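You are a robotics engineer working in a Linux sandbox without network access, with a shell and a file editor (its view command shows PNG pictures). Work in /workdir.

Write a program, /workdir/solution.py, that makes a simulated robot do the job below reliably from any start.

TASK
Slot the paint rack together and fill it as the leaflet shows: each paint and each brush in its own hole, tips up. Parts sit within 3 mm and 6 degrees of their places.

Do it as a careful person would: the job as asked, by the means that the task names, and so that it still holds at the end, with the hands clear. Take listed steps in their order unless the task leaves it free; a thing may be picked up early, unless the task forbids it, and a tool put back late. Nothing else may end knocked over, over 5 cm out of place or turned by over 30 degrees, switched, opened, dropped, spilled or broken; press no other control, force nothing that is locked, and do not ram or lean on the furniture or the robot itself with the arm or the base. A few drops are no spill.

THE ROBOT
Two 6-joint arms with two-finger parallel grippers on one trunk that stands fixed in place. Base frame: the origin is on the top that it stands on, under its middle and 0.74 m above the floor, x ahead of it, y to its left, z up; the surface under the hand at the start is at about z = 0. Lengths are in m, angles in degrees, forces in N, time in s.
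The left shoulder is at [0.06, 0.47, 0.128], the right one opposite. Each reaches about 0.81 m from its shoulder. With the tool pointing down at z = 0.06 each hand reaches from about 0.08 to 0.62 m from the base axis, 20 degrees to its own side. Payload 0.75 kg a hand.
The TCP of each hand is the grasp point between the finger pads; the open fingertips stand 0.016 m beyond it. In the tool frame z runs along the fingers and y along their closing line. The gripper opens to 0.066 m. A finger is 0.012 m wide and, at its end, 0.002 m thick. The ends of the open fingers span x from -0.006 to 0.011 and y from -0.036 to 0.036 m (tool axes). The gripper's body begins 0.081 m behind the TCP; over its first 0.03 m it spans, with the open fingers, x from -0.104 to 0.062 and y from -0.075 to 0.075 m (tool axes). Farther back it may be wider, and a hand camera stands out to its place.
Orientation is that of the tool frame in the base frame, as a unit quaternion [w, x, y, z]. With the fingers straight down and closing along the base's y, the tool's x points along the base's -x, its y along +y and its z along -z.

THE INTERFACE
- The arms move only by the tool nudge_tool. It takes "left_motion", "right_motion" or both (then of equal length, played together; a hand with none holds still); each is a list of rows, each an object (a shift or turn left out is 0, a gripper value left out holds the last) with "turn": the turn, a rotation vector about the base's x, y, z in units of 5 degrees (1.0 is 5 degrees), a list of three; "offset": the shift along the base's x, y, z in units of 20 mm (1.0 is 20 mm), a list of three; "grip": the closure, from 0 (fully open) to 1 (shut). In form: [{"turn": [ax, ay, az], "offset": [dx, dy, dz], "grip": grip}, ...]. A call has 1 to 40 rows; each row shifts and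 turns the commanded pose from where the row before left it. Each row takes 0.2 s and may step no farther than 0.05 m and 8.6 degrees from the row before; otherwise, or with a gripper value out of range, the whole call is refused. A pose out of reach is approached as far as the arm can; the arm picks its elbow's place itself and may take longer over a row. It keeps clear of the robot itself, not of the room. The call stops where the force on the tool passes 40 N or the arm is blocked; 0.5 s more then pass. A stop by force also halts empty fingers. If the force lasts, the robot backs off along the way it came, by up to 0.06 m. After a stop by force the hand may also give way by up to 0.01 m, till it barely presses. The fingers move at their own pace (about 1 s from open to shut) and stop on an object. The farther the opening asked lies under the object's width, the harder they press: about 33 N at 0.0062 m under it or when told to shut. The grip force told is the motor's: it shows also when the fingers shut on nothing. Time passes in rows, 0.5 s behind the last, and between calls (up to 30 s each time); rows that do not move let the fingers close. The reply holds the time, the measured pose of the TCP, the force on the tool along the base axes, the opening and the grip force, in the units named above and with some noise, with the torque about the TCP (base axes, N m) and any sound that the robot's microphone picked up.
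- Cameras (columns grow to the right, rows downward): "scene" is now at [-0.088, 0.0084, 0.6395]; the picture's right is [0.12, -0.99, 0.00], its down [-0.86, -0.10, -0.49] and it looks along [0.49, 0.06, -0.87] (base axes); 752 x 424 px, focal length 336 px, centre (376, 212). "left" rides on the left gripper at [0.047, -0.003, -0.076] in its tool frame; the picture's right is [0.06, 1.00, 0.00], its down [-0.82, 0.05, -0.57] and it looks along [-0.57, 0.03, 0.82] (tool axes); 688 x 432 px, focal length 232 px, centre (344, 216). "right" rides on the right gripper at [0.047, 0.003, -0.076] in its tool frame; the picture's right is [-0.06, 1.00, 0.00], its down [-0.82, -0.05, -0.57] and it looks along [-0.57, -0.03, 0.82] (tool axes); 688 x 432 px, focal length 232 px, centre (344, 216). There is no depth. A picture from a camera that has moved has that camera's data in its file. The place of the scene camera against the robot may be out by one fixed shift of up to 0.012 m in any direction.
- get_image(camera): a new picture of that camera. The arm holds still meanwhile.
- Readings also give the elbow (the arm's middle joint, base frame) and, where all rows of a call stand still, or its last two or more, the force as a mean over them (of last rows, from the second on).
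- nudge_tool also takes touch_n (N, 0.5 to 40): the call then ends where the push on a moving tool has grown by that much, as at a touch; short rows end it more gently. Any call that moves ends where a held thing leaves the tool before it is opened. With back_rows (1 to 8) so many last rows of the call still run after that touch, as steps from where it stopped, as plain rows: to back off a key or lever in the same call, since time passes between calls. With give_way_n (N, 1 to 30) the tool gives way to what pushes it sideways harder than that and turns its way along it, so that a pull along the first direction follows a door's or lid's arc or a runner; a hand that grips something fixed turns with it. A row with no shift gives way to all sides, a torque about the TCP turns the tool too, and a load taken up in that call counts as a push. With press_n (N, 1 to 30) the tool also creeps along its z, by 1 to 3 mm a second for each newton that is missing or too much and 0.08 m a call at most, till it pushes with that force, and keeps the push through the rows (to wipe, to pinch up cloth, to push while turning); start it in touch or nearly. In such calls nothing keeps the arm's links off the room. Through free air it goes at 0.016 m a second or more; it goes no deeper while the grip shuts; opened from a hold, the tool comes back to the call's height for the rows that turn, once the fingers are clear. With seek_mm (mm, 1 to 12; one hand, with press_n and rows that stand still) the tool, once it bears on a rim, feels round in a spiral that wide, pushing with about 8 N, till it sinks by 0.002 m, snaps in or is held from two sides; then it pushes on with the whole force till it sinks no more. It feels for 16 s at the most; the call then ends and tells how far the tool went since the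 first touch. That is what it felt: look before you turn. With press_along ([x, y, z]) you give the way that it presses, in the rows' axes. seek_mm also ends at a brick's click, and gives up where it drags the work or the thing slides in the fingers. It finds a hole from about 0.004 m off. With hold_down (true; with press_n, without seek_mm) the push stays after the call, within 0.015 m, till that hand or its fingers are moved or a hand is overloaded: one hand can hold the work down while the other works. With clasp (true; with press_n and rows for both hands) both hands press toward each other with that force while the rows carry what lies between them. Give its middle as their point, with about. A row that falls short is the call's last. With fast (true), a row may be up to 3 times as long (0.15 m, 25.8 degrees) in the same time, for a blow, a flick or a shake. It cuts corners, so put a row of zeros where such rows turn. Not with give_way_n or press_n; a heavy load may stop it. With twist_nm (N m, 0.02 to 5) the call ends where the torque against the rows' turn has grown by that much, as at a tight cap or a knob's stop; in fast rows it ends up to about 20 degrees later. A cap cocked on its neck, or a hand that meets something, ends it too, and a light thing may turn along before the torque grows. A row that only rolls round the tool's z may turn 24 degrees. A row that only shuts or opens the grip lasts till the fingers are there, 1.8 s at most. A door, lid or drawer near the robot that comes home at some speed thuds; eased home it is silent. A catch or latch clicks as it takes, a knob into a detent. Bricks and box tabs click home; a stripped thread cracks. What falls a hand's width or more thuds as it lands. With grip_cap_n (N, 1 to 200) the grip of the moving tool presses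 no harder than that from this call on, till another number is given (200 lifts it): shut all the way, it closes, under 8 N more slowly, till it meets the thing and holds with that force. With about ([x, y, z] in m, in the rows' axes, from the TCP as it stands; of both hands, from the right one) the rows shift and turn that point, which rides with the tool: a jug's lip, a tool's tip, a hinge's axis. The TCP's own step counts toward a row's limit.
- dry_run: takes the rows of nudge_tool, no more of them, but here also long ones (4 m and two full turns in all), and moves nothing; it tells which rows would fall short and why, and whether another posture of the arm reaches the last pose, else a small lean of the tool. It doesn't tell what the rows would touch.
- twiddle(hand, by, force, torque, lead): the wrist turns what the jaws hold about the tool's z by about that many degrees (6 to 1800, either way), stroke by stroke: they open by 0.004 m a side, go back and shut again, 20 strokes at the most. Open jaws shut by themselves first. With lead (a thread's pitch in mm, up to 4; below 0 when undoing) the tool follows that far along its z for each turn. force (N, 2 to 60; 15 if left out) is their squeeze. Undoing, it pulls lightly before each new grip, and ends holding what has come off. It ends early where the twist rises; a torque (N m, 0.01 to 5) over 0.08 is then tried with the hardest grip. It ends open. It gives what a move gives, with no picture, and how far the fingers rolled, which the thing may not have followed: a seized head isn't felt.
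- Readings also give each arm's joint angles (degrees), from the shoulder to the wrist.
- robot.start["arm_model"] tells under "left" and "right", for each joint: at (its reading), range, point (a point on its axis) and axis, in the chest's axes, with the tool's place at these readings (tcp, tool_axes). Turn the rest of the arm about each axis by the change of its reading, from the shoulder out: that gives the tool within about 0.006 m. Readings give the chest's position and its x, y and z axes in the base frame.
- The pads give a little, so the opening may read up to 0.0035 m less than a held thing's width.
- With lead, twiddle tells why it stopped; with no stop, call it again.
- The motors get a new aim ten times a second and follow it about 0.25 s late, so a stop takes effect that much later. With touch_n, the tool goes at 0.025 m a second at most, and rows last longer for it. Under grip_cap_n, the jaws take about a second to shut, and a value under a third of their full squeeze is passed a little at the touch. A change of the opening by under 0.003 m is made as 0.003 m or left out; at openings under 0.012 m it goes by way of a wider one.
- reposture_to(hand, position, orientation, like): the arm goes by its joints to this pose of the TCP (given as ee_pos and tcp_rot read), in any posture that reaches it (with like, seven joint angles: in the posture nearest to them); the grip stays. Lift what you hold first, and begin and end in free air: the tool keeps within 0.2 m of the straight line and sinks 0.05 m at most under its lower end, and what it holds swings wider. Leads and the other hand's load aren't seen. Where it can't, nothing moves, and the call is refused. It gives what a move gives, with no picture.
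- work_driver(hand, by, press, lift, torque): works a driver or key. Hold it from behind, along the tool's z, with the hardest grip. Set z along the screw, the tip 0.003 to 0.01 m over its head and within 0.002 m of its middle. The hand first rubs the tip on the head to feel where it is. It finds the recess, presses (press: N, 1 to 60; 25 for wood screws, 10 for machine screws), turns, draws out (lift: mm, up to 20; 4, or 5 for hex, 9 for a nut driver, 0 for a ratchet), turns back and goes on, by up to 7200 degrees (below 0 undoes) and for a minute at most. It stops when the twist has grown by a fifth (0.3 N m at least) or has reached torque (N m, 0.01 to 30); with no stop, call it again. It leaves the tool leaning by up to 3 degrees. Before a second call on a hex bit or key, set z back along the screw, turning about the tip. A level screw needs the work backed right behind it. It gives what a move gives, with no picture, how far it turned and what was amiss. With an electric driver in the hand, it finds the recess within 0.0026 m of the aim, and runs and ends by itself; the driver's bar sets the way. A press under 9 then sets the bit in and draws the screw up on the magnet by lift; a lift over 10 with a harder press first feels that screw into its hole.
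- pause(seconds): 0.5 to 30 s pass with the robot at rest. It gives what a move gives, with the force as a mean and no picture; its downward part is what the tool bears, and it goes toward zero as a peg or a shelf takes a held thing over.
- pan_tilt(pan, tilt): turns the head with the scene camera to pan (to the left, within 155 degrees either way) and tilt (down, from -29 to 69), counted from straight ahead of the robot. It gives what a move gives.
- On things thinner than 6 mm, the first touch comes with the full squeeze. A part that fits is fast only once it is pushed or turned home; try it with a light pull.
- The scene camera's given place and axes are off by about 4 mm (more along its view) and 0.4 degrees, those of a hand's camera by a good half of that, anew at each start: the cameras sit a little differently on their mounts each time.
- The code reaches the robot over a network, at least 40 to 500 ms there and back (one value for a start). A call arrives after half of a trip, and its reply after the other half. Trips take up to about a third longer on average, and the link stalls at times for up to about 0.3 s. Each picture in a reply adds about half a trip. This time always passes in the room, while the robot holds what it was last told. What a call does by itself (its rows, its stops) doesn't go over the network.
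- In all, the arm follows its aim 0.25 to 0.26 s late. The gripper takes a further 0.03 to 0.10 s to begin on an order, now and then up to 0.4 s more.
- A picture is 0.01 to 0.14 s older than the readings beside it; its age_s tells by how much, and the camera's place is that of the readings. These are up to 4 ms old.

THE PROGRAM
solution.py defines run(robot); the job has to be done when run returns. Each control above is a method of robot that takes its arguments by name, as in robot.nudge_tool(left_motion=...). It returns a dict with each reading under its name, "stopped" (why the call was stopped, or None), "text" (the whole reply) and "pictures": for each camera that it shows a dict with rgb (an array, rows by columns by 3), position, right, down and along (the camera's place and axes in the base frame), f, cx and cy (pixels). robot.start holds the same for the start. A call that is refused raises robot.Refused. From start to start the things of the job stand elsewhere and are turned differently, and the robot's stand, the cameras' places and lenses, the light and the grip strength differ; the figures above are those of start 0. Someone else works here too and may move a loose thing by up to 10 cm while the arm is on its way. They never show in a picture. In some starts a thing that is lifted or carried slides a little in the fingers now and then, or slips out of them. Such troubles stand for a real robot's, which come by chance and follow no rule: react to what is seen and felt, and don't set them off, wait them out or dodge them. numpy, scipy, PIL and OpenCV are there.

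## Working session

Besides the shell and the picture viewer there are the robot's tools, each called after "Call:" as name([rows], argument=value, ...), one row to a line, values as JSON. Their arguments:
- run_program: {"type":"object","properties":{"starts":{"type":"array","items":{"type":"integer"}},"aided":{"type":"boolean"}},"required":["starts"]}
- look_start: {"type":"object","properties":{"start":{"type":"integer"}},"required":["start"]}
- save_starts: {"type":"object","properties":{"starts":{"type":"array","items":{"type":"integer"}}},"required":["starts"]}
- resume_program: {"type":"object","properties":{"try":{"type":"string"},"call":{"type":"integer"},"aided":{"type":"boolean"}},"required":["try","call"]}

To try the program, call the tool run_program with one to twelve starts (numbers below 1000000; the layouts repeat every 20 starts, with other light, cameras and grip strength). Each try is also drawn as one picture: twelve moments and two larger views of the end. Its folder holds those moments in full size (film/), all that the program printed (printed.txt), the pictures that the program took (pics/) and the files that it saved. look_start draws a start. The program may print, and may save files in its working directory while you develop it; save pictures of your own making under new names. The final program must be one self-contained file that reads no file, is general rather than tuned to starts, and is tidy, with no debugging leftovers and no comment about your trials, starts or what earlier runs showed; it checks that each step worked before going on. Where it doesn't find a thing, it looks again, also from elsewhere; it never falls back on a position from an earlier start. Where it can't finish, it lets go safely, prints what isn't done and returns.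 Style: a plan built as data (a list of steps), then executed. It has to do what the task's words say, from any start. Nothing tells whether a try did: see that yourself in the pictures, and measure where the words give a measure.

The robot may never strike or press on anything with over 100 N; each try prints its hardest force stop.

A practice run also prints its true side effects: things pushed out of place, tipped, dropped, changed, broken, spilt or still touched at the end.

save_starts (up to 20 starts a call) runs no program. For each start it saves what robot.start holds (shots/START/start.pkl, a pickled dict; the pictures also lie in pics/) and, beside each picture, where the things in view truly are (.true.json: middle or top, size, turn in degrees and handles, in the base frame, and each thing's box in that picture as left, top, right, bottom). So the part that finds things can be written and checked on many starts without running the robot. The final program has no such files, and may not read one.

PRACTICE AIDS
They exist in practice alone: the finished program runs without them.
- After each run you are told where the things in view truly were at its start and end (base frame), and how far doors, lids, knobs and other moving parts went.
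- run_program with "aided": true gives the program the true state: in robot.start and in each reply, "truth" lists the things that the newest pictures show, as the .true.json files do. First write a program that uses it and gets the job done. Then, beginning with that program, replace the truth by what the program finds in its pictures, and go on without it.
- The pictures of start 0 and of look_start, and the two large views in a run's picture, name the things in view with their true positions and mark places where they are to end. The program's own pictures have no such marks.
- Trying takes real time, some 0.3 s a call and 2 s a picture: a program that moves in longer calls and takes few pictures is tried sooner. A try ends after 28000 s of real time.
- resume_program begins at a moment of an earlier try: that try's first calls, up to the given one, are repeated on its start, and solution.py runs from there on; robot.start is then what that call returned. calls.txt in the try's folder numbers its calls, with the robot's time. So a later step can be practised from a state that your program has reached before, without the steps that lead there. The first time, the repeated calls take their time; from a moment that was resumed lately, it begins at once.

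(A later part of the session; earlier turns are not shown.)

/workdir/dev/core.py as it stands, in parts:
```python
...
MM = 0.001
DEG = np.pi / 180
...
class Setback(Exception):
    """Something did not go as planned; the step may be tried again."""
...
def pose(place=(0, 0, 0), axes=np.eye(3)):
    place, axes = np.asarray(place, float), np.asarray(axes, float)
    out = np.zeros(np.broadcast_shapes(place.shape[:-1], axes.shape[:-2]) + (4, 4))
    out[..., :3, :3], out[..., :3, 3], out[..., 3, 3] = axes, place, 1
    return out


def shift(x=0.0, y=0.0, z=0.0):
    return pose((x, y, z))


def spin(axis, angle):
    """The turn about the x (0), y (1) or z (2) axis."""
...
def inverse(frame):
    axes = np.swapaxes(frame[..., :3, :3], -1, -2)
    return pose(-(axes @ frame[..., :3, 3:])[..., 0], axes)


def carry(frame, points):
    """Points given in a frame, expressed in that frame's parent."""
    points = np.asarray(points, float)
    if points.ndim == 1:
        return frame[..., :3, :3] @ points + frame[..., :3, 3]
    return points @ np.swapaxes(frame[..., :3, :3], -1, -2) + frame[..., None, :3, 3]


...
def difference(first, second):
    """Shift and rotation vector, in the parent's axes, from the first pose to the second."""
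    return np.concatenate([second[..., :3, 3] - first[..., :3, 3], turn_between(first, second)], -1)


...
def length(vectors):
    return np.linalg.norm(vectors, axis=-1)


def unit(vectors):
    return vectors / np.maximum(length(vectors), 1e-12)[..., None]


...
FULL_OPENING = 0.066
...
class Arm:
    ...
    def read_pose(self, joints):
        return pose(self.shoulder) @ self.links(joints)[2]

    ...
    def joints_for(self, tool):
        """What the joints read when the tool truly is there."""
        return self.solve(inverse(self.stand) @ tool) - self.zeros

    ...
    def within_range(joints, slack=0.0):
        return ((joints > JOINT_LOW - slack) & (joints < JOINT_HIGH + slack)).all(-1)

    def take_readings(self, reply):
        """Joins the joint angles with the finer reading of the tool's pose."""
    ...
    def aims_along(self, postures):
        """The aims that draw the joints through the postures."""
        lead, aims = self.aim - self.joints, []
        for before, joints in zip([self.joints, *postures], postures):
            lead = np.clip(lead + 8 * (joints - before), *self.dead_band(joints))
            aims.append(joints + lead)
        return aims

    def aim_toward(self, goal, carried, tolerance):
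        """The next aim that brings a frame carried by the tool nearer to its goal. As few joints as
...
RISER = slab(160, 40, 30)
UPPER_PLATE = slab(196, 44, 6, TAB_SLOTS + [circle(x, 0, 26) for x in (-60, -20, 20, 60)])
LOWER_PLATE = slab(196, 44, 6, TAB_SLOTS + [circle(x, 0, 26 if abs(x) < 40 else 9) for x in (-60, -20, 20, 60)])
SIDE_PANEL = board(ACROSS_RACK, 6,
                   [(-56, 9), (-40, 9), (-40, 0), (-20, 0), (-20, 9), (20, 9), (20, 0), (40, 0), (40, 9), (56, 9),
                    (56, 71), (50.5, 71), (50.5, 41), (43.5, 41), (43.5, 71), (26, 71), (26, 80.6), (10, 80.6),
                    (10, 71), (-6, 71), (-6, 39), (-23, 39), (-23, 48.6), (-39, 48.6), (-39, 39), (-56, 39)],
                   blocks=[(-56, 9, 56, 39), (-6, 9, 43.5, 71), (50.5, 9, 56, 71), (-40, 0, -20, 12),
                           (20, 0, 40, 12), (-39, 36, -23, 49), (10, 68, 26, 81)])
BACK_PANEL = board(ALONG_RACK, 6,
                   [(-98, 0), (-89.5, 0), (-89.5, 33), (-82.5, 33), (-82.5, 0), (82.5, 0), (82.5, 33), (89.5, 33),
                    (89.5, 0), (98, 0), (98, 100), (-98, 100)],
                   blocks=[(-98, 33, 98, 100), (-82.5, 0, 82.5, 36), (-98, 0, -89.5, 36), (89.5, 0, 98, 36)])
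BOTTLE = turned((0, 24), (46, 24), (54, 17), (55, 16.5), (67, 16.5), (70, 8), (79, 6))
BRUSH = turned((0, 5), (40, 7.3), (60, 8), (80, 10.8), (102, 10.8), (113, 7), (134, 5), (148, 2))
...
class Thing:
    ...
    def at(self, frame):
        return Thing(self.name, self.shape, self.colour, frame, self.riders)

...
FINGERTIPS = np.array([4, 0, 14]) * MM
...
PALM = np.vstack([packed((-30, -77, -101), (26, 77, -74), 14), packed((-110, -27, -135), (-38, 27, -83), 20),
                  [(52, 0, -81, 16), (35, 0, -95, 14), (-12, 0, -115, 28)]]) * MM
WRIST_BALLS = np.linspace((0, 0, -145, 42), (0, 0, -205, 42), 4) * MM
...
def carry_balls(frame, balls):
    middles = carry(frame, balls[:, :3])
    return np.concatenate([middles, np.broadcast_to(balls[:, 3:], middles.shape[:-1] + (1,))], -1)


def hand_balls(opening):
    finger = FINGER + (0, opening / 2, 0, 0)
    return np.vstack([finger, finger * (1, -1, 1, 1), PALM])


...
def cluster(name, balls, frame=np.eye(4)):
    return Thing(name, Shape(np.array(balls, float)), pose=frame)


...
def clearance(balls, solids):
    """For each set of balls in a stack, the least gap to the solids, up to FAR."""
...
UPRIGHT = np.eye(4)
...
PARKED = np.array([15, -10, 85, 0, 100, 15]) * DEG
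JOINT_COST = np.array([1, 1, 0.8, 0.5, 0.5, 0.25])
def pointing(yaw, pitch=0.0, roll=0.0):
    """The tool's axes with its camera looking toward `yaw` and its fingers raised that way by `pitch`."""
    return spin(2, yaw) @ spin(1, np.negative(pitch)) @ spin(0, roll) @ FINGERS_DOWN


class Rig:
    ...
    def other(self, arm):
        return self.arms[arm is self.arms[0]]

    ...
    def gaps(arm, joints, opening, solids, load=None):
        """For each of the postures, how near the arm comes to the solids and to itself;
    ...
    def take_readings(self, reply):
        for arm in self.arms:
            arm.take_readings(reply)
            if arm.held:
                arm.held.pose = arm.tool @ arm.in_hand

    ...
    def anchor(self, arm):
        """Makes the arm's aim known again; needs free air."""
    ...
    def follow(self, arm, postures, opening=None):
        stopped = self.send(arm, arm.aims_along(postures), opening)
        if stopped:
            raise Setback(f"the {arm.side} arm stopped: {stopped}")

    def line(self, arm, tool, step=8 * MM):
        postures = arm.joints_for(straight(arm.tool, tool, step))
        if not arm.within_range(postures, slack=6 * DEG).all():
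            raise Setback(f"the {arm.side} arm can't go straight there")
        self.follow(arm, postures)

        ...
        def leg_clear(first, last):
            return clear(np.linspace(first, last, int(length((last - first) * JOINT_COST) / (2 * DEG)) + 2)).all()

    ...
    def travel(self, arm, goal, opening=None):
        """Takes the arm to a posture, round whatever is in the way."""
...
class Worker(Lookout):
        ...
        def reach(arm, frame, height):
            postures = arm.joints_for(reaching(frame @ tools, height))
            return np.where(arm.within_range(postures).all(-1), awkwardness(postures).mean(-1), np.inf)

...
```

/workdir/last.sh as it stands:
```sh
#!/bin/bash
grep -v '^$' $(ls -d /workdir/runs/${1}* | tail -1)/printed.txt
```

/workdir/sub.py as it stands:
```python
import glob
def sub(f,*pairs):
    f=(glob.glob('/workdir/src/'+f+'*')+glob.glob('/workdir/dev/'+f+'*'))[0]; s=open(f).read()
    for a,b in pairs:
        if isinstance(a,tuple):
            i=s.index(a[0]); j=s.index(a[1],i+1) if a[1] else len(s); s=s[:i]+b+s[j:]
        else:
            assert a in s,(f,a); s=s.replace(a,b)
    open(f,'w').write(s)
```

```bash
cd /workdir && ./last.sh | grep -v '^   \.' | cut -c1-200
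```

```text
FOUND leaflet (array([478.6,  13.6,   2.2,  -0.3,  -0. , -92.7]), 0.94)
FOUND base (array([353.8,  -8.6,  -0.2,   0.1,  -0. , -85.8]), 0.99)
FOUND holder (array([349.4, 212.4,  -0. ,  -0.1,   0. ,  90.1]), 0.97)
FOUND brush stand (array([ 519.2, -329.1,   -0.2,   -0. ,    0.1,  171. ]), 0.96)
FOUND back panel (array([391.6, 212.5,   5.1,  -0. ,   0.1, -89.9]), 0.74)
FOUND riser (array([ 209. , -263.5,   -0.3,   -0. ,   -0. ,  -94.2]), 0.99)
FOUND first side panel (array([ 307.7,  212.4,    5.4,   -0. ,    0.1, -179.9]), 0.7)
FOUND second side panel (array([ 349.4,  212.5,    5.4,   -0.1,   -0.2, -179.8]), 0.61)
FOUND lower plate (array([  57.8, -208. ,    0. ,    0.4,    0. ,   75.9]), 0.97)
FOUND upper plate (array([ 384.7, -259.1,   13.8,   -0.7,    0. ,   85.5]), 0.95)
FOUND black paint (array([238. , 122.2,   0.7,  -0. ,  -0. ,   0. ]), 0.77)
FOUND grey paint (array([289. , 318.7,   0.1,  -0. ,  -0. ,  -0. ]), 0.87)
FOUND white paint (array([222.9, -52.4,   0.8,   0. ,   0. ,   0. ]), 0.84)
FOUND yellow paint (array([235.6, 354.7,   0.2,   0. ,   0. ,   0. ]), 0.88)
FOUND brown paint (array([ 224.5, -123.9,    0.5,    0. ,   -0.1,    0. ]), 0.88)
FOUND green paint (array([229.6, 183.4,   0. ,  -0.1,   0. ,  -0. ]), 0.88)
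FOUND orange brush (array([ 515.5, -355.2,    0.2,    0.4,    0.3,  171. ]), 0.8)
FOUND teal brush (array([ 523.6, -303.5,    0.1,   -0.4,   -0.3,   -9. ]), 0.87)
STEP riser 37
  fit riser [21] [ 0.12  0.25 -0.03  0.   -0.   -0.04] 0.97 141
  fit base [23, 24] [ 0.01  0.08  0.03 -0.01 -0.02 -0.05] 0.98 348
  fit riser [23, 24] [-0.57  0.47  0.35 -0.06 -0.39  0.07] 0.82 257
  fit base [25, 26] [-0.19 -0.03  0.02 -0.03  0.    0.06] 0.98 240
  fit riser [25, 26] [-0.4   0.3  -0.43  0.    0.19 -0.1 ] 0.7 252
  lower True 65 9 [ 0.3 -0.4  0.3  0.3  0.3  0.1] tips [-1.27  0.45 15.88] 0.0398
  fit base [27, 28] [-0.09  0.08 -0.08  0.   -0.02  0.11] 0.98 293
  fit riser [27, 28] [ 0.5   0.49 -0.14  0.04 -0.36  0.17] 0.94 334
  cpu 2.0
STEP first side panel 79
SETBACK no arm can bring it to its place
  cpu 0.9
STEP second side panel 84
  fit second side panel [35] [ 0.22 -0.   -0.05 -0.02 -0.04 -0.08] 0.25 27
  fit base [37, 38] [-0.21  0.16  0.02  0.02  0.21  0.05] 0.91 538
  fit second side panel [37, 38] [-0.5   0.12  0.87  0.18 -0.03  0.17] 0.88 176
  fit base [39, 40] [ 0.23 -0.06 -0.07  0.05  0.15  0.06] 0.85 510
  fit second side panel [39, 40] [-0.26 -0.99 -0.28 -0.07 -0.14 -0.08] 0.81 155
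  lower True 114 11 [-0.3  0.   0.4  0.3  0.2  0. ] tips [ 0.78  7.29 49.89] 0.0051
  fit base [41, 42] [ 0.11 -0.21 -0.04 -0.01  0.04  0.01] 0.83 520
  fit second side panel [41, 42] [-0.25 -0.25  0.46 -0.04 -0.2   0.03] 0.77 173
  cpu 2.3
STEP back panel 130
  fit back panel [46] [-0.06 -0.   -0.01  0.05 -0.04 -0.1 ] 0.39 51
  fit base [48, 49] [-0.11 -0.04 -0.05 -0.02 -0.01 -0.09] 0.86 523
  fit back panel [48, 49] [-0.95 -1.51 -0.24  0.1   0.29  0.09] 0.73 331
  fit base [50, 51] [-0.01 -0.07 -0.07 -0.02 -0.01  0.01] 0.87 517
  fit back panel [50, 51] [-0.54 -0.8   0.06 -0.12 -0.05 -0.06] 0.78 323
  lower True 153 28 [-0.2 -0.7  0.1 -0.4 -0.  -0.1] tips [ 0.95  0.57 71.47] 0.0055
  fit base [52, 53] [-0.03  0.02  0.07  0.   -0.01  0.07] 0.88 530
  fit back panel [52, 53] [-0.81 -1.18  0.85  0.06 -0.11 -0.23] 0.82 265
  cpu 2.2
STEP lower plate 186
  fit lower plate [57] [ 0.12  0.15 -0.1  -0.06 -0.47 -0.06] 0.98 285
  fit base [59, 60] [ 0.11 -0.07  0.08 -0.01 -0.11 -0.04] 0.62 768
  fit lower plate [59, 60] [ 1.12  0.23 -0.26 -0.09  0.13  0.  ] 0.92 509
  fit base [61, 62] [ 0.11  0.26  0.3   0.01 -0.05  0.12] 0.58 545
  fit lower plate [61, 62] [ 0.4   0.37 -0.35 -0.02 -0.25 -0.1 ] 0.92 491
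  lower True 210 14 [-0.2 -0.8 -0.7  0.3 -0.4  0.1] tips [ 0.48 -0.72  2.83] 0.0125
  fit base [63, 64] [-0.17 -0.53 -0.13 -0.01  0.02 -0.09] 0.56 631
  fit lower plate [63, 64] [ 3.85 -1.18 -0.37 -0.07 -0.33  2.07] 0.33 558
SETBACK it does not sit in its place
  cpu 2.1
STEP upper plate 229
  fit upper plate [68] [-0.13 -0.21 -0.28  0.11  0.49 -0.03] 0.99 329
  fit base [70, 71] [-0.55  0.58 -0.06  0.02 -0.08 -0.49] 0.52 722
  fit upper plate [70, 71] [-0.61  0.92  0.38 -0.24 -0.93  0.36] 0.9 556
  fit base [72, 73] [ 0.35 -0.23  0.   -0.02 -0.06  0.29] 0.59 507
  fit upper plate [72, 73] [ 0.24  0.65 -0.2  -0.03 -0.75 -0.  ] 0.84 428
  lower True 253 15 [ 0.2  0.5  1.  -0.  -0.2  0.1] tips [-0.27  0.99  2.5 ] 0.0134
  fit base [74, 75] [ 0.21  0.25  0.03 -0.01 -0.12 -0.08] 0.49 720
  fit upper plate [74, 75] [ 1.43 -1.07 -5.19  3.25 -0.12  0.45] 0.36 453
SETBACK it does not sit in its place
  cpu 2.5
STEP black paint 273
  fit black paint [79] [-0.72 -0.11 -0.    0.    0.   -0.  ] 0.83 66
  fit base [81, 82] [-0.15 -0.29 -0.06  0.02 -0.02  0.08] 0.31 666
SETBACK the base is not where it was
```

View /workdir/runs/017_start7/film.png

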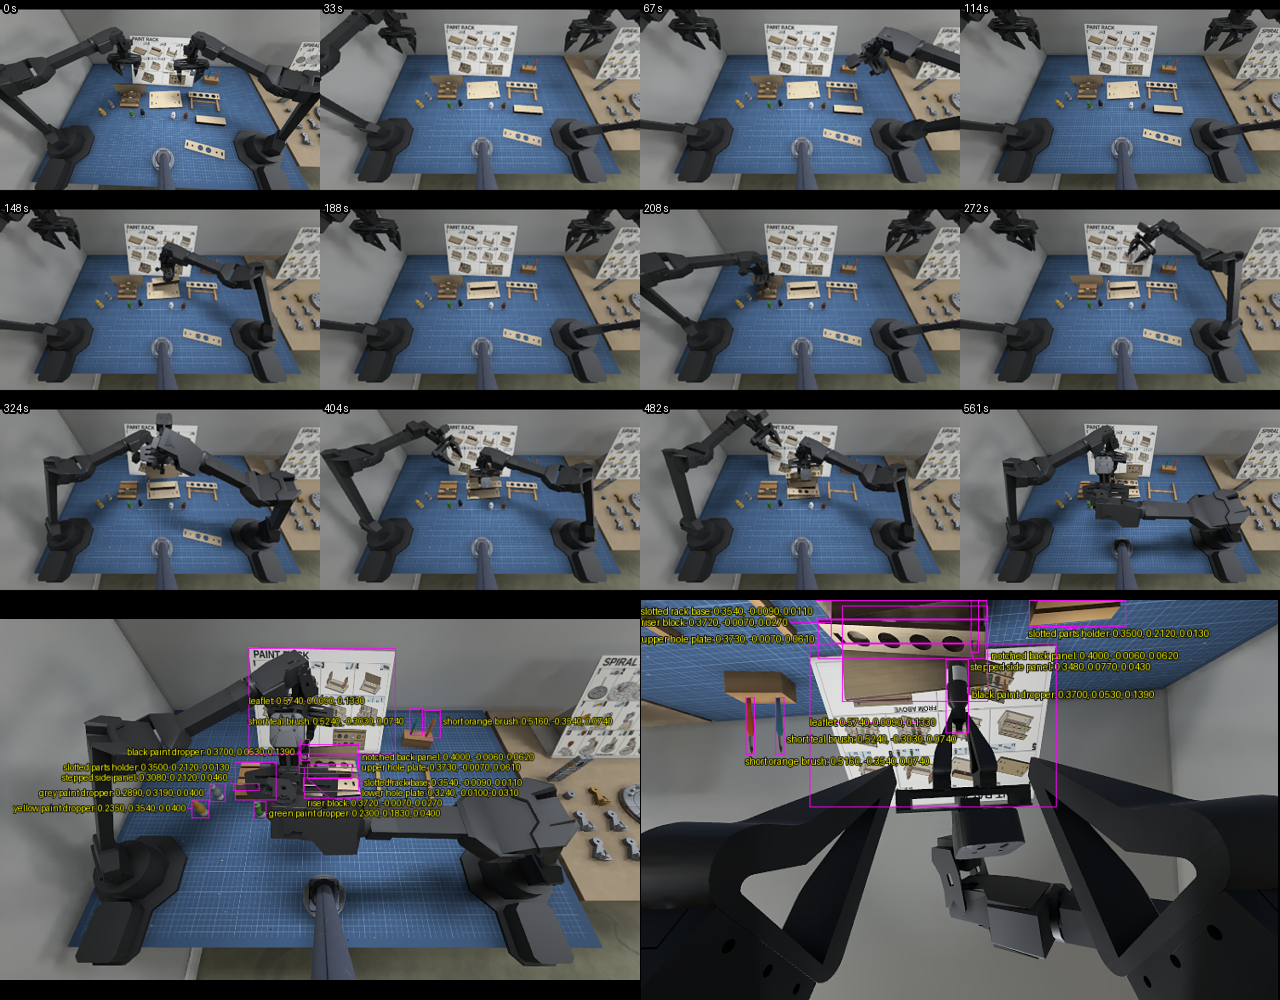

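```bash
cd /workdir && ls -la --time-style=full-iso runs/017_start7 | head -12 && ls runs/017_start7/pics | head -5 && ls runs/017_start7/pics | wc -l && du -sh runs/017_start7 && df -h /workdir | tail -1 && ./last.sh | sed -n '/STEP back/,/STEP lower/p' | cut -c1-120 | head -60
```

```text
total 98016
drwxr-xr-x  4 agent agent     4096 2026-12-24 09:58:27.372095385 +0000 .
drwxr-xr-x 19 agent agent     4096 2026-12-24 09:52:23.936086195 +0000 ..
-rw-r--r--  1 agent agent     6484 1970-01-01 00:00:00.000000000 +0000 calls.txt
drwxr-xr-x  2 agent agent     4096 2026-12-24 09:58:27.176095380 +0000 film
-rw-r--r--  1 agent agent  1528726 1970-01-01 00:00:00.000000000 +0000 film.png
-rw-r--r--  1 agent agent 81239897 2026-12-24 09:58:10.784094966 +0000 log.pkl
drwxr-xr-x  2 agent agent     4096 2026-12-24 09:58:10.358786667 +0000 pics
-rw-r--r--  1 agent agent    19726 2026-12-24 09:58:10.784094966 +0000 printed.txt
-rw-r--r--  1 agent agent    76950 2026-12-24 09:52:23.941021377 +0000 solution.py
-rw-r--r--  1 agent agent 17468366 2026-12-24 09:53:02.984087183 +0000 survey37.pkl
000_left.json
000_left.png
000_right.json
000_right.png
000_scene.json
172
137M	runs/017_start7
/dev/vda        252G  2.1G   80G   3% /
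STEP back panel 130
   . fit leaflet [43, 44, 45] [-0.24  0.32  0.14 -0.01  0.01 -0.  ] 0.97 580
   . fit base [43, 44, 45] [-0.31  0.18  0.21  0.02 -0.11  0.06] 0.87 1157
   . fit holder [43, 44, 45] [ 0.06  0.12 -0.02 -0.   -0.01  0.01] 0.92 227
   . fit brush stand [43, 44, 45] [-0.14  0.03  0.01  0.   -0.   -0.15] 0.96 248
   . fit back panel [43, 44, 45] [-0.18  0.07  0.07  0.01  0.02 -0.06] 0.68 563
   . fit first side panel [43, 44, 45] [ 0.04  0.23 -0.02  0.5  -0.09 -0.2 ] 0.52 174
   . fit lower plate [43, 44, 45] [ 0.2  -0.04  0.14 -0.12 -1.24  0.01] 0.99 330
   . fit upper plate [43, 44, 45] [-0.14 -0.07  0.25  0.03 -0.22  0.03] 0.95 761
   . fit black paint [43, 44, 45] [ 3.51  1.36  0.01  0.   -0.    0.  ] 0.81 92
   . fit grey paint [43, 44, 45] [ 0.74  0.56  0.    0.   -0.    0.  ] 0.69 146
   . fit white paint [43, 44, 45] [ 0.3  -0.25  0.   -0.    0.    0.  ] 0.82 86
   . fit yellow paint [43, 44, 45] [ 2.59  2.25  0.01 -0.   -0.01 -0.  ] 0.91 112
   . fit brown paint [43, 44, 45] [ 2.36 -1.05  0.   -0.   -0.   -0.  ] 0.8 90
   . fit green paint [43, 44, 45] [ 2.84  1.5   0.01  0.   -0.   -0.  ] 0.86 94
   . fit orange brush [43, 44, 45] [ 0.43  0.01  0.04 -0.04 -0.24  0.  ] 0.81 288
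   . fit teal brush [43, 44, 45] [ 0.44  0.19  0.03 -0.05  0.19 -0.  ] 0.8 288
  fit back panel [46] [-0.06 -0.   -0.01  0.05 -0.04 -0.1 ] 0.39 51
  fit base [48, 49] [-0.11 -0.04 -0.05 -0.02 -0.01 -0.09] 0.86 523
  fit back panel [48, 49] [-0.95 -1.51 -0.24  0.1   0.29  0.09] 0.73 331
  fit base [50, 51] [-0.01 -0.07 -0.07 -0.02 -0.01  0.01] 0.87 517
  fit back panel [50, 51] [-0.54 -0.8   0.06 -0.12 -0.05 -0.06] 0.78 323
   . 154 [ 1.2 -0.6 65.8  0.1 -0.2 -0.1]
   . 155 [ 1.6 -0.5 65.8  0.2 -0.2  0.2]
   . 156 [ 1.4  0.3 66.   0.2 -0.3  0.1]
   . 157 [ 0.   0.5 64.1  0.  -0.1  0. ]
   . 158 [ 1.   1.1 60.2  0.  -0.4 -0.2]
   . 159 [ 1.6  1.1 57.7  0.1 -0.5 -0.1]
   . 160 [ 0.6  0.3 57.7 -0.1 -0.3 -0. ]
   . 161 [ 0.3  0.1 55.9 -0.1 -0.2  0. ]
   . 162 [ 1.2 -0.2 37.   0.  -0.1 -0.1]
   . 163 [ 0.6 -0.7 36.8 -0.1  0.  -0. ]
   . 164 [ 0.6 -0.7 36.8 -0.1  0.  -0. ]
   . 165 [ 1.2  0.5 36.4  0.  -0.2 -0.1]
   . 166 [ 1.   0.5 36.5  0.  -0.2 -0.2]
   . 167 [ 0.4  1.1 36.6 -0.  -0.1 -0.2]
   . 168 [ 1.1 -0.3 38.   0.  -0.1 -0. ]
   . 169 [ 1.  -0.8 34.2 -0.1 -0.   0.2]
   . 170 [ 0.9 -0.5 34.  -0.2 -0.1 -0. ]
   . 171 [ 0.5 -0.9 32.5 -0.4  0.  -0.1]
   . 172 [ 1.2 -0.5 29.9 -0.2 -0.1 -0.2]
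   . 173 [ 1.3 -0.4 27.7 -0.1 -0.2 -0.2]
   . 174 [ 1.3 -0.4 27.6 -0.1 -0.2 -0.2]
   . 175 [ 0.1  0.2 25.6  0.   0.1 -0. ]
   . 176 [ 0.8 -0.6  5.4 -0.  -0.1  0.3]
   . 177 [ 1.1  0.1  1.1  0.  -0.5 -0.5]
   . 178 [ 0.5 -0.1  0.6 -0.2 -0.4 -0.5]
   . 179 [ 0.2 -0.2 -0.  -0.3 -0.3 -0.1]
   . 180 [ 0.  -0.6  0.1 -0.5 -0.2 -0.1]
   . 181 [-0.2 -0.7  0.1 -0.4 -0.  -0.1]
  lower True 153 28 [-0.2 -0.7  0.1 -0.4 -0.  -0.1] tips [ 0.95  0.57 71.47] 0.0055
  fit base [52, 53] [-0.03  0.02  0.07  0.   -0.01  0.07] 0.88 530
  fit back panel [52, 53] [-0.81 -1.18  0.85  0.06 -0.11 -0.23] 0.82 265
  cpu 2.2
STEP lower plate 186
```

```bash
cd /workdir
cat > src/80_grasp.py <<'E'
# ------------------------------------------------------------------------------------------------
# Grasps
# ------------------------------------------------------------------------------------------------

APPROACH = 55 * MM
LIFT = 55 * MM
OPEN_TO_LEAVE = 8 * MM


@dataclass(eq=False)
class Grasp:
    tool: np.ndarray  # the tool's pose in the thing's frame
    width: float
    opening: float    # of the fingers as they come
    cost: float = 0.0


def grasps(width, spots, yaws, leans, cost=0.0, sides=(UPRIGHT,), play=14):
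    """Grasps with the fingertips at the spots (mm), from above or from other sides."""
    return [Grasp(pose(np.multiply(spot, MM)) @ side @ pointing(yaw * DEG, lean * DEG) @ pose(-FINGERTIPS),
                  width * MM, (width + play) * MM, cost + abs(lean) / 30)
            for spot, side, yaw, lean in itertools.product(spots, sides, yaws, sorted({*leans, *np.negative(leans)}))]


ACROSS, ALONG, ALL_ROUND = (0, 180), (90, 270), range(0, 360, 30)
FRONT_AND_BACK, LEFT_AND_RIGHT = (spin(axis, np.array([90, -90]) * DEG) for axis in (0, 1))
PLATE_GRASPS = (grasps(14, [(0, 0, 3)], ALONG, (0, 8, 16, 24), play=16)
                + grasps(44, [(0, 0, 3)], ACROSS, (0, 15, 30), 1)
                + grasps(44, [(-60, 0, 4), (60, 0, 4)], ACROSS, (0, 20, 40), 2))
GRASPS = {
    RISER: (grasps(40, [(0, 0, 16)], ACROSS, (0, 15, 30, 45))
            + grasps(40, [(-35, 0, 16), (35, 0, 16)], ACROSS, (0, 25, 50), 2)),
    SIDE_PANEL: (grasps(6, [(0, 6, 50)], ALONG, (0, 10, 20, 30, 40, 50))
                 + grasps(6, [(0, 30, 52), (0, -22, 27)], ALONG, (0, 15, 30, 45, 60), 0.7)
                 + grasps(48.6, [(0, -31, 24.3)], ALONG, (0, 20, 40), 1, LEFT_AND_RIGHT)),
    BACK_PANEL: (grasps(6, [(0, 0, 72)], ACROSS, (0, 10, 20, 30, 40))
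                 + grasps(6, [(-35, 0, 78), (35, 0, 78)], ACROSS, (0, 25, 45), 2)),
    UPPER_PLATE: PLATE_GRASPS,
    LOWER_PLATE: PLATE_GRASPS,
    BOTTLE: (grasps(16.5, [(0, 0, 60)], ALL_ROUND, (0, 15, 30, 45, 60))
             + grasps(24, [(0, 0, 30)], ALL_ROUND, (50, 90), 1)),
    BRUSH: (grasps(10.8, [(0, 0, 88)], ALL_ROUND, (0, 15, 30, 45, 60))
            + grasps(8, [(0, 0, 60)], ALL_ROUND, (60, 100), 1)),
}


def awkwardness(joints):
    """Grows as the arm is stretched or folded, or its wrist straightened or rolled; endless out of reach."""
    elbow, roll, bend = np.moveaxis(joints[..., 2:5], -1, 0) / DEG
    strain = (np.maximum(55 - elbow, 0) / 15 + np.maximum(elbow - 135, 0) / 20
              + np.maximum(35 - bend, 0) / 10 + np.abs(roll) / 90)
    return np.where(Arm.within_range(joints), strain, np.inf)


def reaching(tool, rise):
    """The tool's poses as it comes to a grasp and as it goes up from there."""
    parts = np.linspace(0, 1, 4)[:, None] * Z
    return np.concatenate([tool[..., None, :, :] @ pose(-APPROACH * parts),
                           pose(rise * parts[1:]) @ tool[..., None, :, :]], -3)


def fit_together(first, second):
    """Whether two hands can hold a thing at once with these grasps, and come and go."""
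    def hand(grasp):
        balls = np.vstack([hand_balls(grasp.opening), WRIST_BALLS])
        balls[:, 3] += 0.07 * length(balls[:, :3] - FINGERTIPS)
        return balls

    return all(clearance(carry_balls(reaching(moving.tool, 0)[:4], hand(moving)),
                         [cluster("hand", hand(still), still.tool)]).min() > 6 * MM
               for moving, still in ((first, second), (second, first)))


E
cat > src/85_route.py <<'E'
# ------------------------------------------------------------------------------------------------
# Routes: which hand takes a thing and how, and whether it has to pass it to the other hand
# ------------------------------------------------------------------------------------------------

HAND_OVER_COST = 3
MEETINGS = np.array([shift(x, y, z) @ spin(2, yaw * DEG) @ spin(1, pitch * DEG) @ spin(0, roll * DEG)
                     for x, y, z, yaw, pitch, roll in itertools.product(
                         (0.2, 0.27, 0.34), (-0.08, 0, 0.08), (0.16, 0.22, 0.29),
                         (-25, 0, 25), (20, 0, -30, -60), (-25, 0, 25))])


@dataclass(eq=False)
class Hold:
    arm: Arm
    grasp: Grasp
    end: np.ndarray = None  # the pose that it brings the thing to


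class Planner(Lookout):
    def crowding(self, arm, tool, rise, opening, thing):
        """What it costs that the arm comes near other things at this grasp."""
        solids = self.solids([thing]) + self.trunk + [self.table.at(shift(z=-4 * MM))]
        postures = arm.joints_for(reaching(tool, rise))
        gap = min(self.gaps(arm, postures, opening, solids).min(),
                  self.gaps(arm, postures, opening, self.walls).min() - 5 * MM)
        return np.inf if gap < 1 * MM else max(0, 1 - gap / (12 * MM)) ** 2 * 2

    def meeting(self, thing, giver, taker):
        """A pose in the air at which the thing can go from one hold to the other, or None."""
        if not fit_together(giver.grasp, taker.grasp):
            return None
        left, right = sorted((giver, taker), key=lambda hold: hold.arm.sign)
        tools = np.array([left.grasp.tool, right.grasp.tool])
        leftward = unit(tools[1, :3, 2] - tools[0, :3, 2])
        ahead = unit(np.cross(tools[:, :3, 2].sum(0) + 0.01 * tools[0, :3, 0], leftward))
        between = pose(carry(tools, FINGERTIPS).mean(0), np.c_[ahead, leftward, np.cross(ahead, leftward)])
        places = MEETINGS @ inverse(between)
        postures = np.array([hold.arm.joints_for(reaching(places @ hold.grasp.tool, 0)[:, [0, 3]])
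                             for hold in (left, right)])
        costs = awkwardness(postures).sum((0, 2)) + 8 * places[:, 2, 3] - 2 * places[:, 2, 2]
        best = np.argsort(costs)[:min(80, np.isfinite(costs).sum())]
        solids = self.solids([thing]) + self.trunk + self.walls + [self.table]
        for index in best:
            if clearance(carry_balls(places[index], thing.shape.balls), solids) > 25 * MM and all(
                    self.gaps(hold.arm, joints, hold.grasp.opening, solids).min() > 25 * MM
                    for hold, joints in zip((left, right), postures[:, index])):
                return places[index]
        return None

    def route(self, thing, ends, rise):
        """The holds that bring the thing from where it is down into one of the end poses, or None."""
        holder = self.holding(thing)
        holds = [Hold(arm, grasp) for arm in self.arms for grasp in GRASPS[thing.shape]
                 if clearance(carry_balls(grasp.tool, PALM), [thing.at(UPRIGHT)]) > 4 * MM]
        if holder:
            holds.append(Hold(holder, Grasp(inverse(holder.in_hand), holder.opening, holder.opening + OPEN_TO_LEAVE)))
        tools, own_costs, signs = map(np.array, zip(*((h.grasp.tool, h.grasp.cost + 0.01, h.arm.sign) for h in holds)))
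        start, goal, known, reached = len(holds), len(holds) + 1, {}, {}

        def strain(frames, height):
            costs = np.zeros((len(holds), len(frames)))
            for arm in self.arms:
                own = signs == arm.sign
                costs[own] = awkwardness(arm.joints_for(reaching(frames @ tools[own, None], height))).mean(-1)
            return costs

        def best_end(index):
            hold, least = holds[index], np.inf
            for cost, end in sorted(zip(ending[index], ends), key=lambda option: option[0]):
                if cost < least:
                    tool = end @ hold.grasp.tool
                    key = (hold.arm.side, *np.round(tool[:3].ravel(), 3))
                    if key not in known:
                        known[key] = self.crowding(hold.arm, tool, rise, hold.grasp.width + OPEN_TO_LEAVE, thing)
                    if cost + known[key] < least:
                        least, reached[index, goal] = cost + known[key], end
            return least

        def surcharge(first, second):
            if first == start:
                arm, grasp = holds[second].arm, holds[second].grasp
                return 0 if holder else self.crowding(arm, thing.pose @ grasp.tool, LIFT, grasp.opening, thing)
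            if second == goal:
                return best_end(first) - ending[first].min()
            reached[first, second] = self.meeting(thing, holds[first], holds[second])
            return np.inf if reached[first, second] is None else 0

        ending, likeness = strain(ends, rise), tools[:, :3, 2] @ tools[:, :3, 2].T
        costs = np.full((goal + 1, goal + 1), np.inf)
        costs[:start, :start] = np.where((signs[:, None] != signs) & (likeness < 0.8),
                                         HAND_OVER_COST + 2 * np.maximum(likeness, 0) + own_costs, np.inf)
        costs[:start, goal] = ending.min(1) + own_costs / 4
        if holder:
            costs[start, start - 1] = 1
        else:
            costs[start, :start] = strain(thing.pose[None], LIFT)[:, 0] / 2 + own_costs
        way = cheapest_way(costs, start, goal, surcharge, 3000)
        return way and [Hold(holds[i].arm, holds[i].grasp, reached[i, j]) for i, j in zip(way[1:], way[2:])]


E
python3 - <<'E'
from sub import sub
sub('70',
("class Rig:\n",'''def cheapest_way(costs, start, goal, surcharge, tries):
    """The best chain of a graph's nodes, or None. What a leg costs beyond its estimate is worked out
    only once it is part of the best chain so far."""
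    examined = set()
    for _ in range(tries):
        before = dijkstra(costs, indices=start, return_predecessors=True)[1]
        if before[goal] < 0:
            break
        way = [goal]
        while way[0] != start:
            way.insert(0, before[way[0]])
        fresh = [leg for leg in zip(way, way[1:]) if leg not in examined]
        if not fresh:
            return way
        for leg in sorted(fresh, key=lambda leg: start not in leg and goal not in leg):
            examined.add(leg)
            costs[leg] += surcharge(*leg)
            if costs[leg] == np.inf:
                break
    return None


class Rig:
'''),
("TRAVEL_GAP = 18 * MM\n","TRAVEL_GAP = 18 * MM\nEMPTY_BELOW = 2.5 * MM\n"),
("    def solids(self, without=()):",'''    def holding(self, thing):
        return next((arm for arm in self.arms if arm.held is thing), None)

    def solids(self, without=()):'''),
(("    def take_readings(self, reply):","    def anchor("),'''    def take_readings(self, reply):
        for arm in self.arms:
            arm.take_readings(reply)
        for arm in self.arms:
            if arm.held and arm.opening < EMPTY_BELOW:
                lost, arm.held.pose, arm.held = arm.held, None, None
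                raise Setback(f"the {lost.name} slipped out of the fingers")
            if arm.held:
                arm.held.pose = arm.tool @ arm.in_hand

    def send(self, arm, aims, opening=None):
        """Leads the arm's aim through the given joint angles."""
        poses = arm.read_pose(np.vstack([arm.aim, aims]))
        rows = [{"offset": (step[:3] / (20 * MM)).tolist(), "turn": (step[3:] / (5 * DEG)).tolist()}
                for step in np.round(difference(poses[:-1], poses[1:]), 9)]
        if opening is not None:
            rows[0]["grip"] = float(max(1 - opening / FULL_OPENING, 0))
        for first in range(0, len(rows), 40):
            reply = self.robot.nudge_tool(**{arm.side + "_motion": rows[first:first + 40]})
            stopped = reply["stopped"] or "commanded pose is now" in reply["text"]
            arm.aim = aims[first:first + 40][-1]
            if stopped:
                arm.take_readings(reply)
                arm.aim, arm.aim_known = arm.joints, False
            self.take_readings(reply)
            if stopped:
                raise Setback(f"the {arm.side} arm stopped: {reply['stopped'] or 'it fell short'}")

'''),
(("    def follow(","    def line("),'''    def follow(self, arm, postures, opening=None):
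        self.send(arm, arm.aims_along(postures), opening)

'''),
('''            if self.send(arm, [arm.aim_toward(goal, carried, tolerance / 2.5)]):
                raise Setback(f"the {arm.side} arm was stopped")
''','''            self.send(arm, [arm.aim_toward(goal, carried, tolerance / 2.5)])
'''),
(("        costs, checked = cdist(","    def travel("),'''        way = cheapest_way(cdist(stops * JOINT_COST, stops * JOINT_COST) + 0.1, 0, 1,
                           lambda i, j: 0 if leg_clear(stops[i], stops[j]) else np.inf, 200)
        return way and np.vstack([ends[0], stops[way[1:]]])

'''),
("        if way is None and goal is not PARKED:","        if way is None and goal is not PARKED and not self.other(arm).held:"),
('''            self.take_readings(self.robot.reposture_to(
                hand=arm.side, position=place[:3, 3].tolist(), orientation=turn.tolist(),
                like=np.insert(aim / DEG, 2, 0).tolist()))
        except self.robot.Refused:
            return
        arm.aim, arm.aim_known = aim, True
''','''            reply = self.robot.reposture_to(hand=arm.side, position=place[:3, 3].tolist(),
                                            orientation=turn.tolist(), like=np.insert(aim / DEG, 2, 0).tolist())
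        except self.robot.Refused:
            return
        arm.aim, arm.aim_known = aim, True
        self.take_readings(reply)
'''))
E
cat shots/2/pics/000_scene.true.json | head -c 1500; cat runs/017_start7/calls.txt | head -5
```

```text
{"time_s": 0.0, "things": [{"name": "slotted rack base", "centre": [0.207, 0.018, 0.011], "size": [0.204, 0.128, 0.022], "yaw": -64.0, "tilt": 0, "foot_top_z": [0.0, 0.022], "box": [347, 170, 434, 233]}, {"name": "riser block", "centre": [0.041, -0.182, 0.015], "size": [0.16, 0.04, 0.03], "yaw": 19.0, "tilt": 0, "foot_top_z": [0.0, 0.03], "box": [445, 238, 485, 311]}, {"name": "stepped side panel", "centre": [0.34, 0.275, 0.046], "size": [0.006, 0.112, 0.081], "yaw": -178.0, "tilt": 0, "foot_top_z": [0.005, 0.086], "box": [288, 129, 329, 149]}, {"name": "stepped side panel", "centre": [0.298, 0.274, 0.046], "size": [0.006, 0.112, 0.081], "yaw": -178.0, "tilt": 0, "foot_top_z": [0.005, 0.086], "box": [284, 142, 326, 161]}, {"name": "notched back panel", "centre": [0.382, 0.277, 0.055], "size": [0.196, 0.006, 0.1], "yaw": -88.0, "tilt": 0, "foot_top_z": [0.005, 0.105], "box": [270, 108, 346, 141]}, {"name": "upper hole plate", "centre": [0.368, -0.227, 0.01], "size": [0.196, 0.044, 0.006], "yaw": 89.0, "tilt": 19, "foot_top_z": [0.0, 0.02], "box": [448, 152, 520, 173]}, {"name": "lower hole plate", "centre": [0.21, -0.286, 0.012], "size": [0.196, 0.044, 0.006], "yaw": -69.0, "tilt": 25, "foot_top_z": [0.0, 0.024], "box": [468, 200, 543, 231]}, {"name": "black paint dropper", "centre": [0.339, 0.136, 0.04], "size": [0.024, 0.024, 0.079], "yaw": -90.0, "tilt": 0, "foot_top_z": [0.0, 0.079], "box": [351, 137, 361, 159]}, {"name": "grey paint dropper", "centre": [-0.001, 0.185, 0.01 1.4 s pan_tilt
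2 2.3 s reposture_to
3 3.3 s reposture_to
4 3.5 s get_image
5 3.9 s get_image
```

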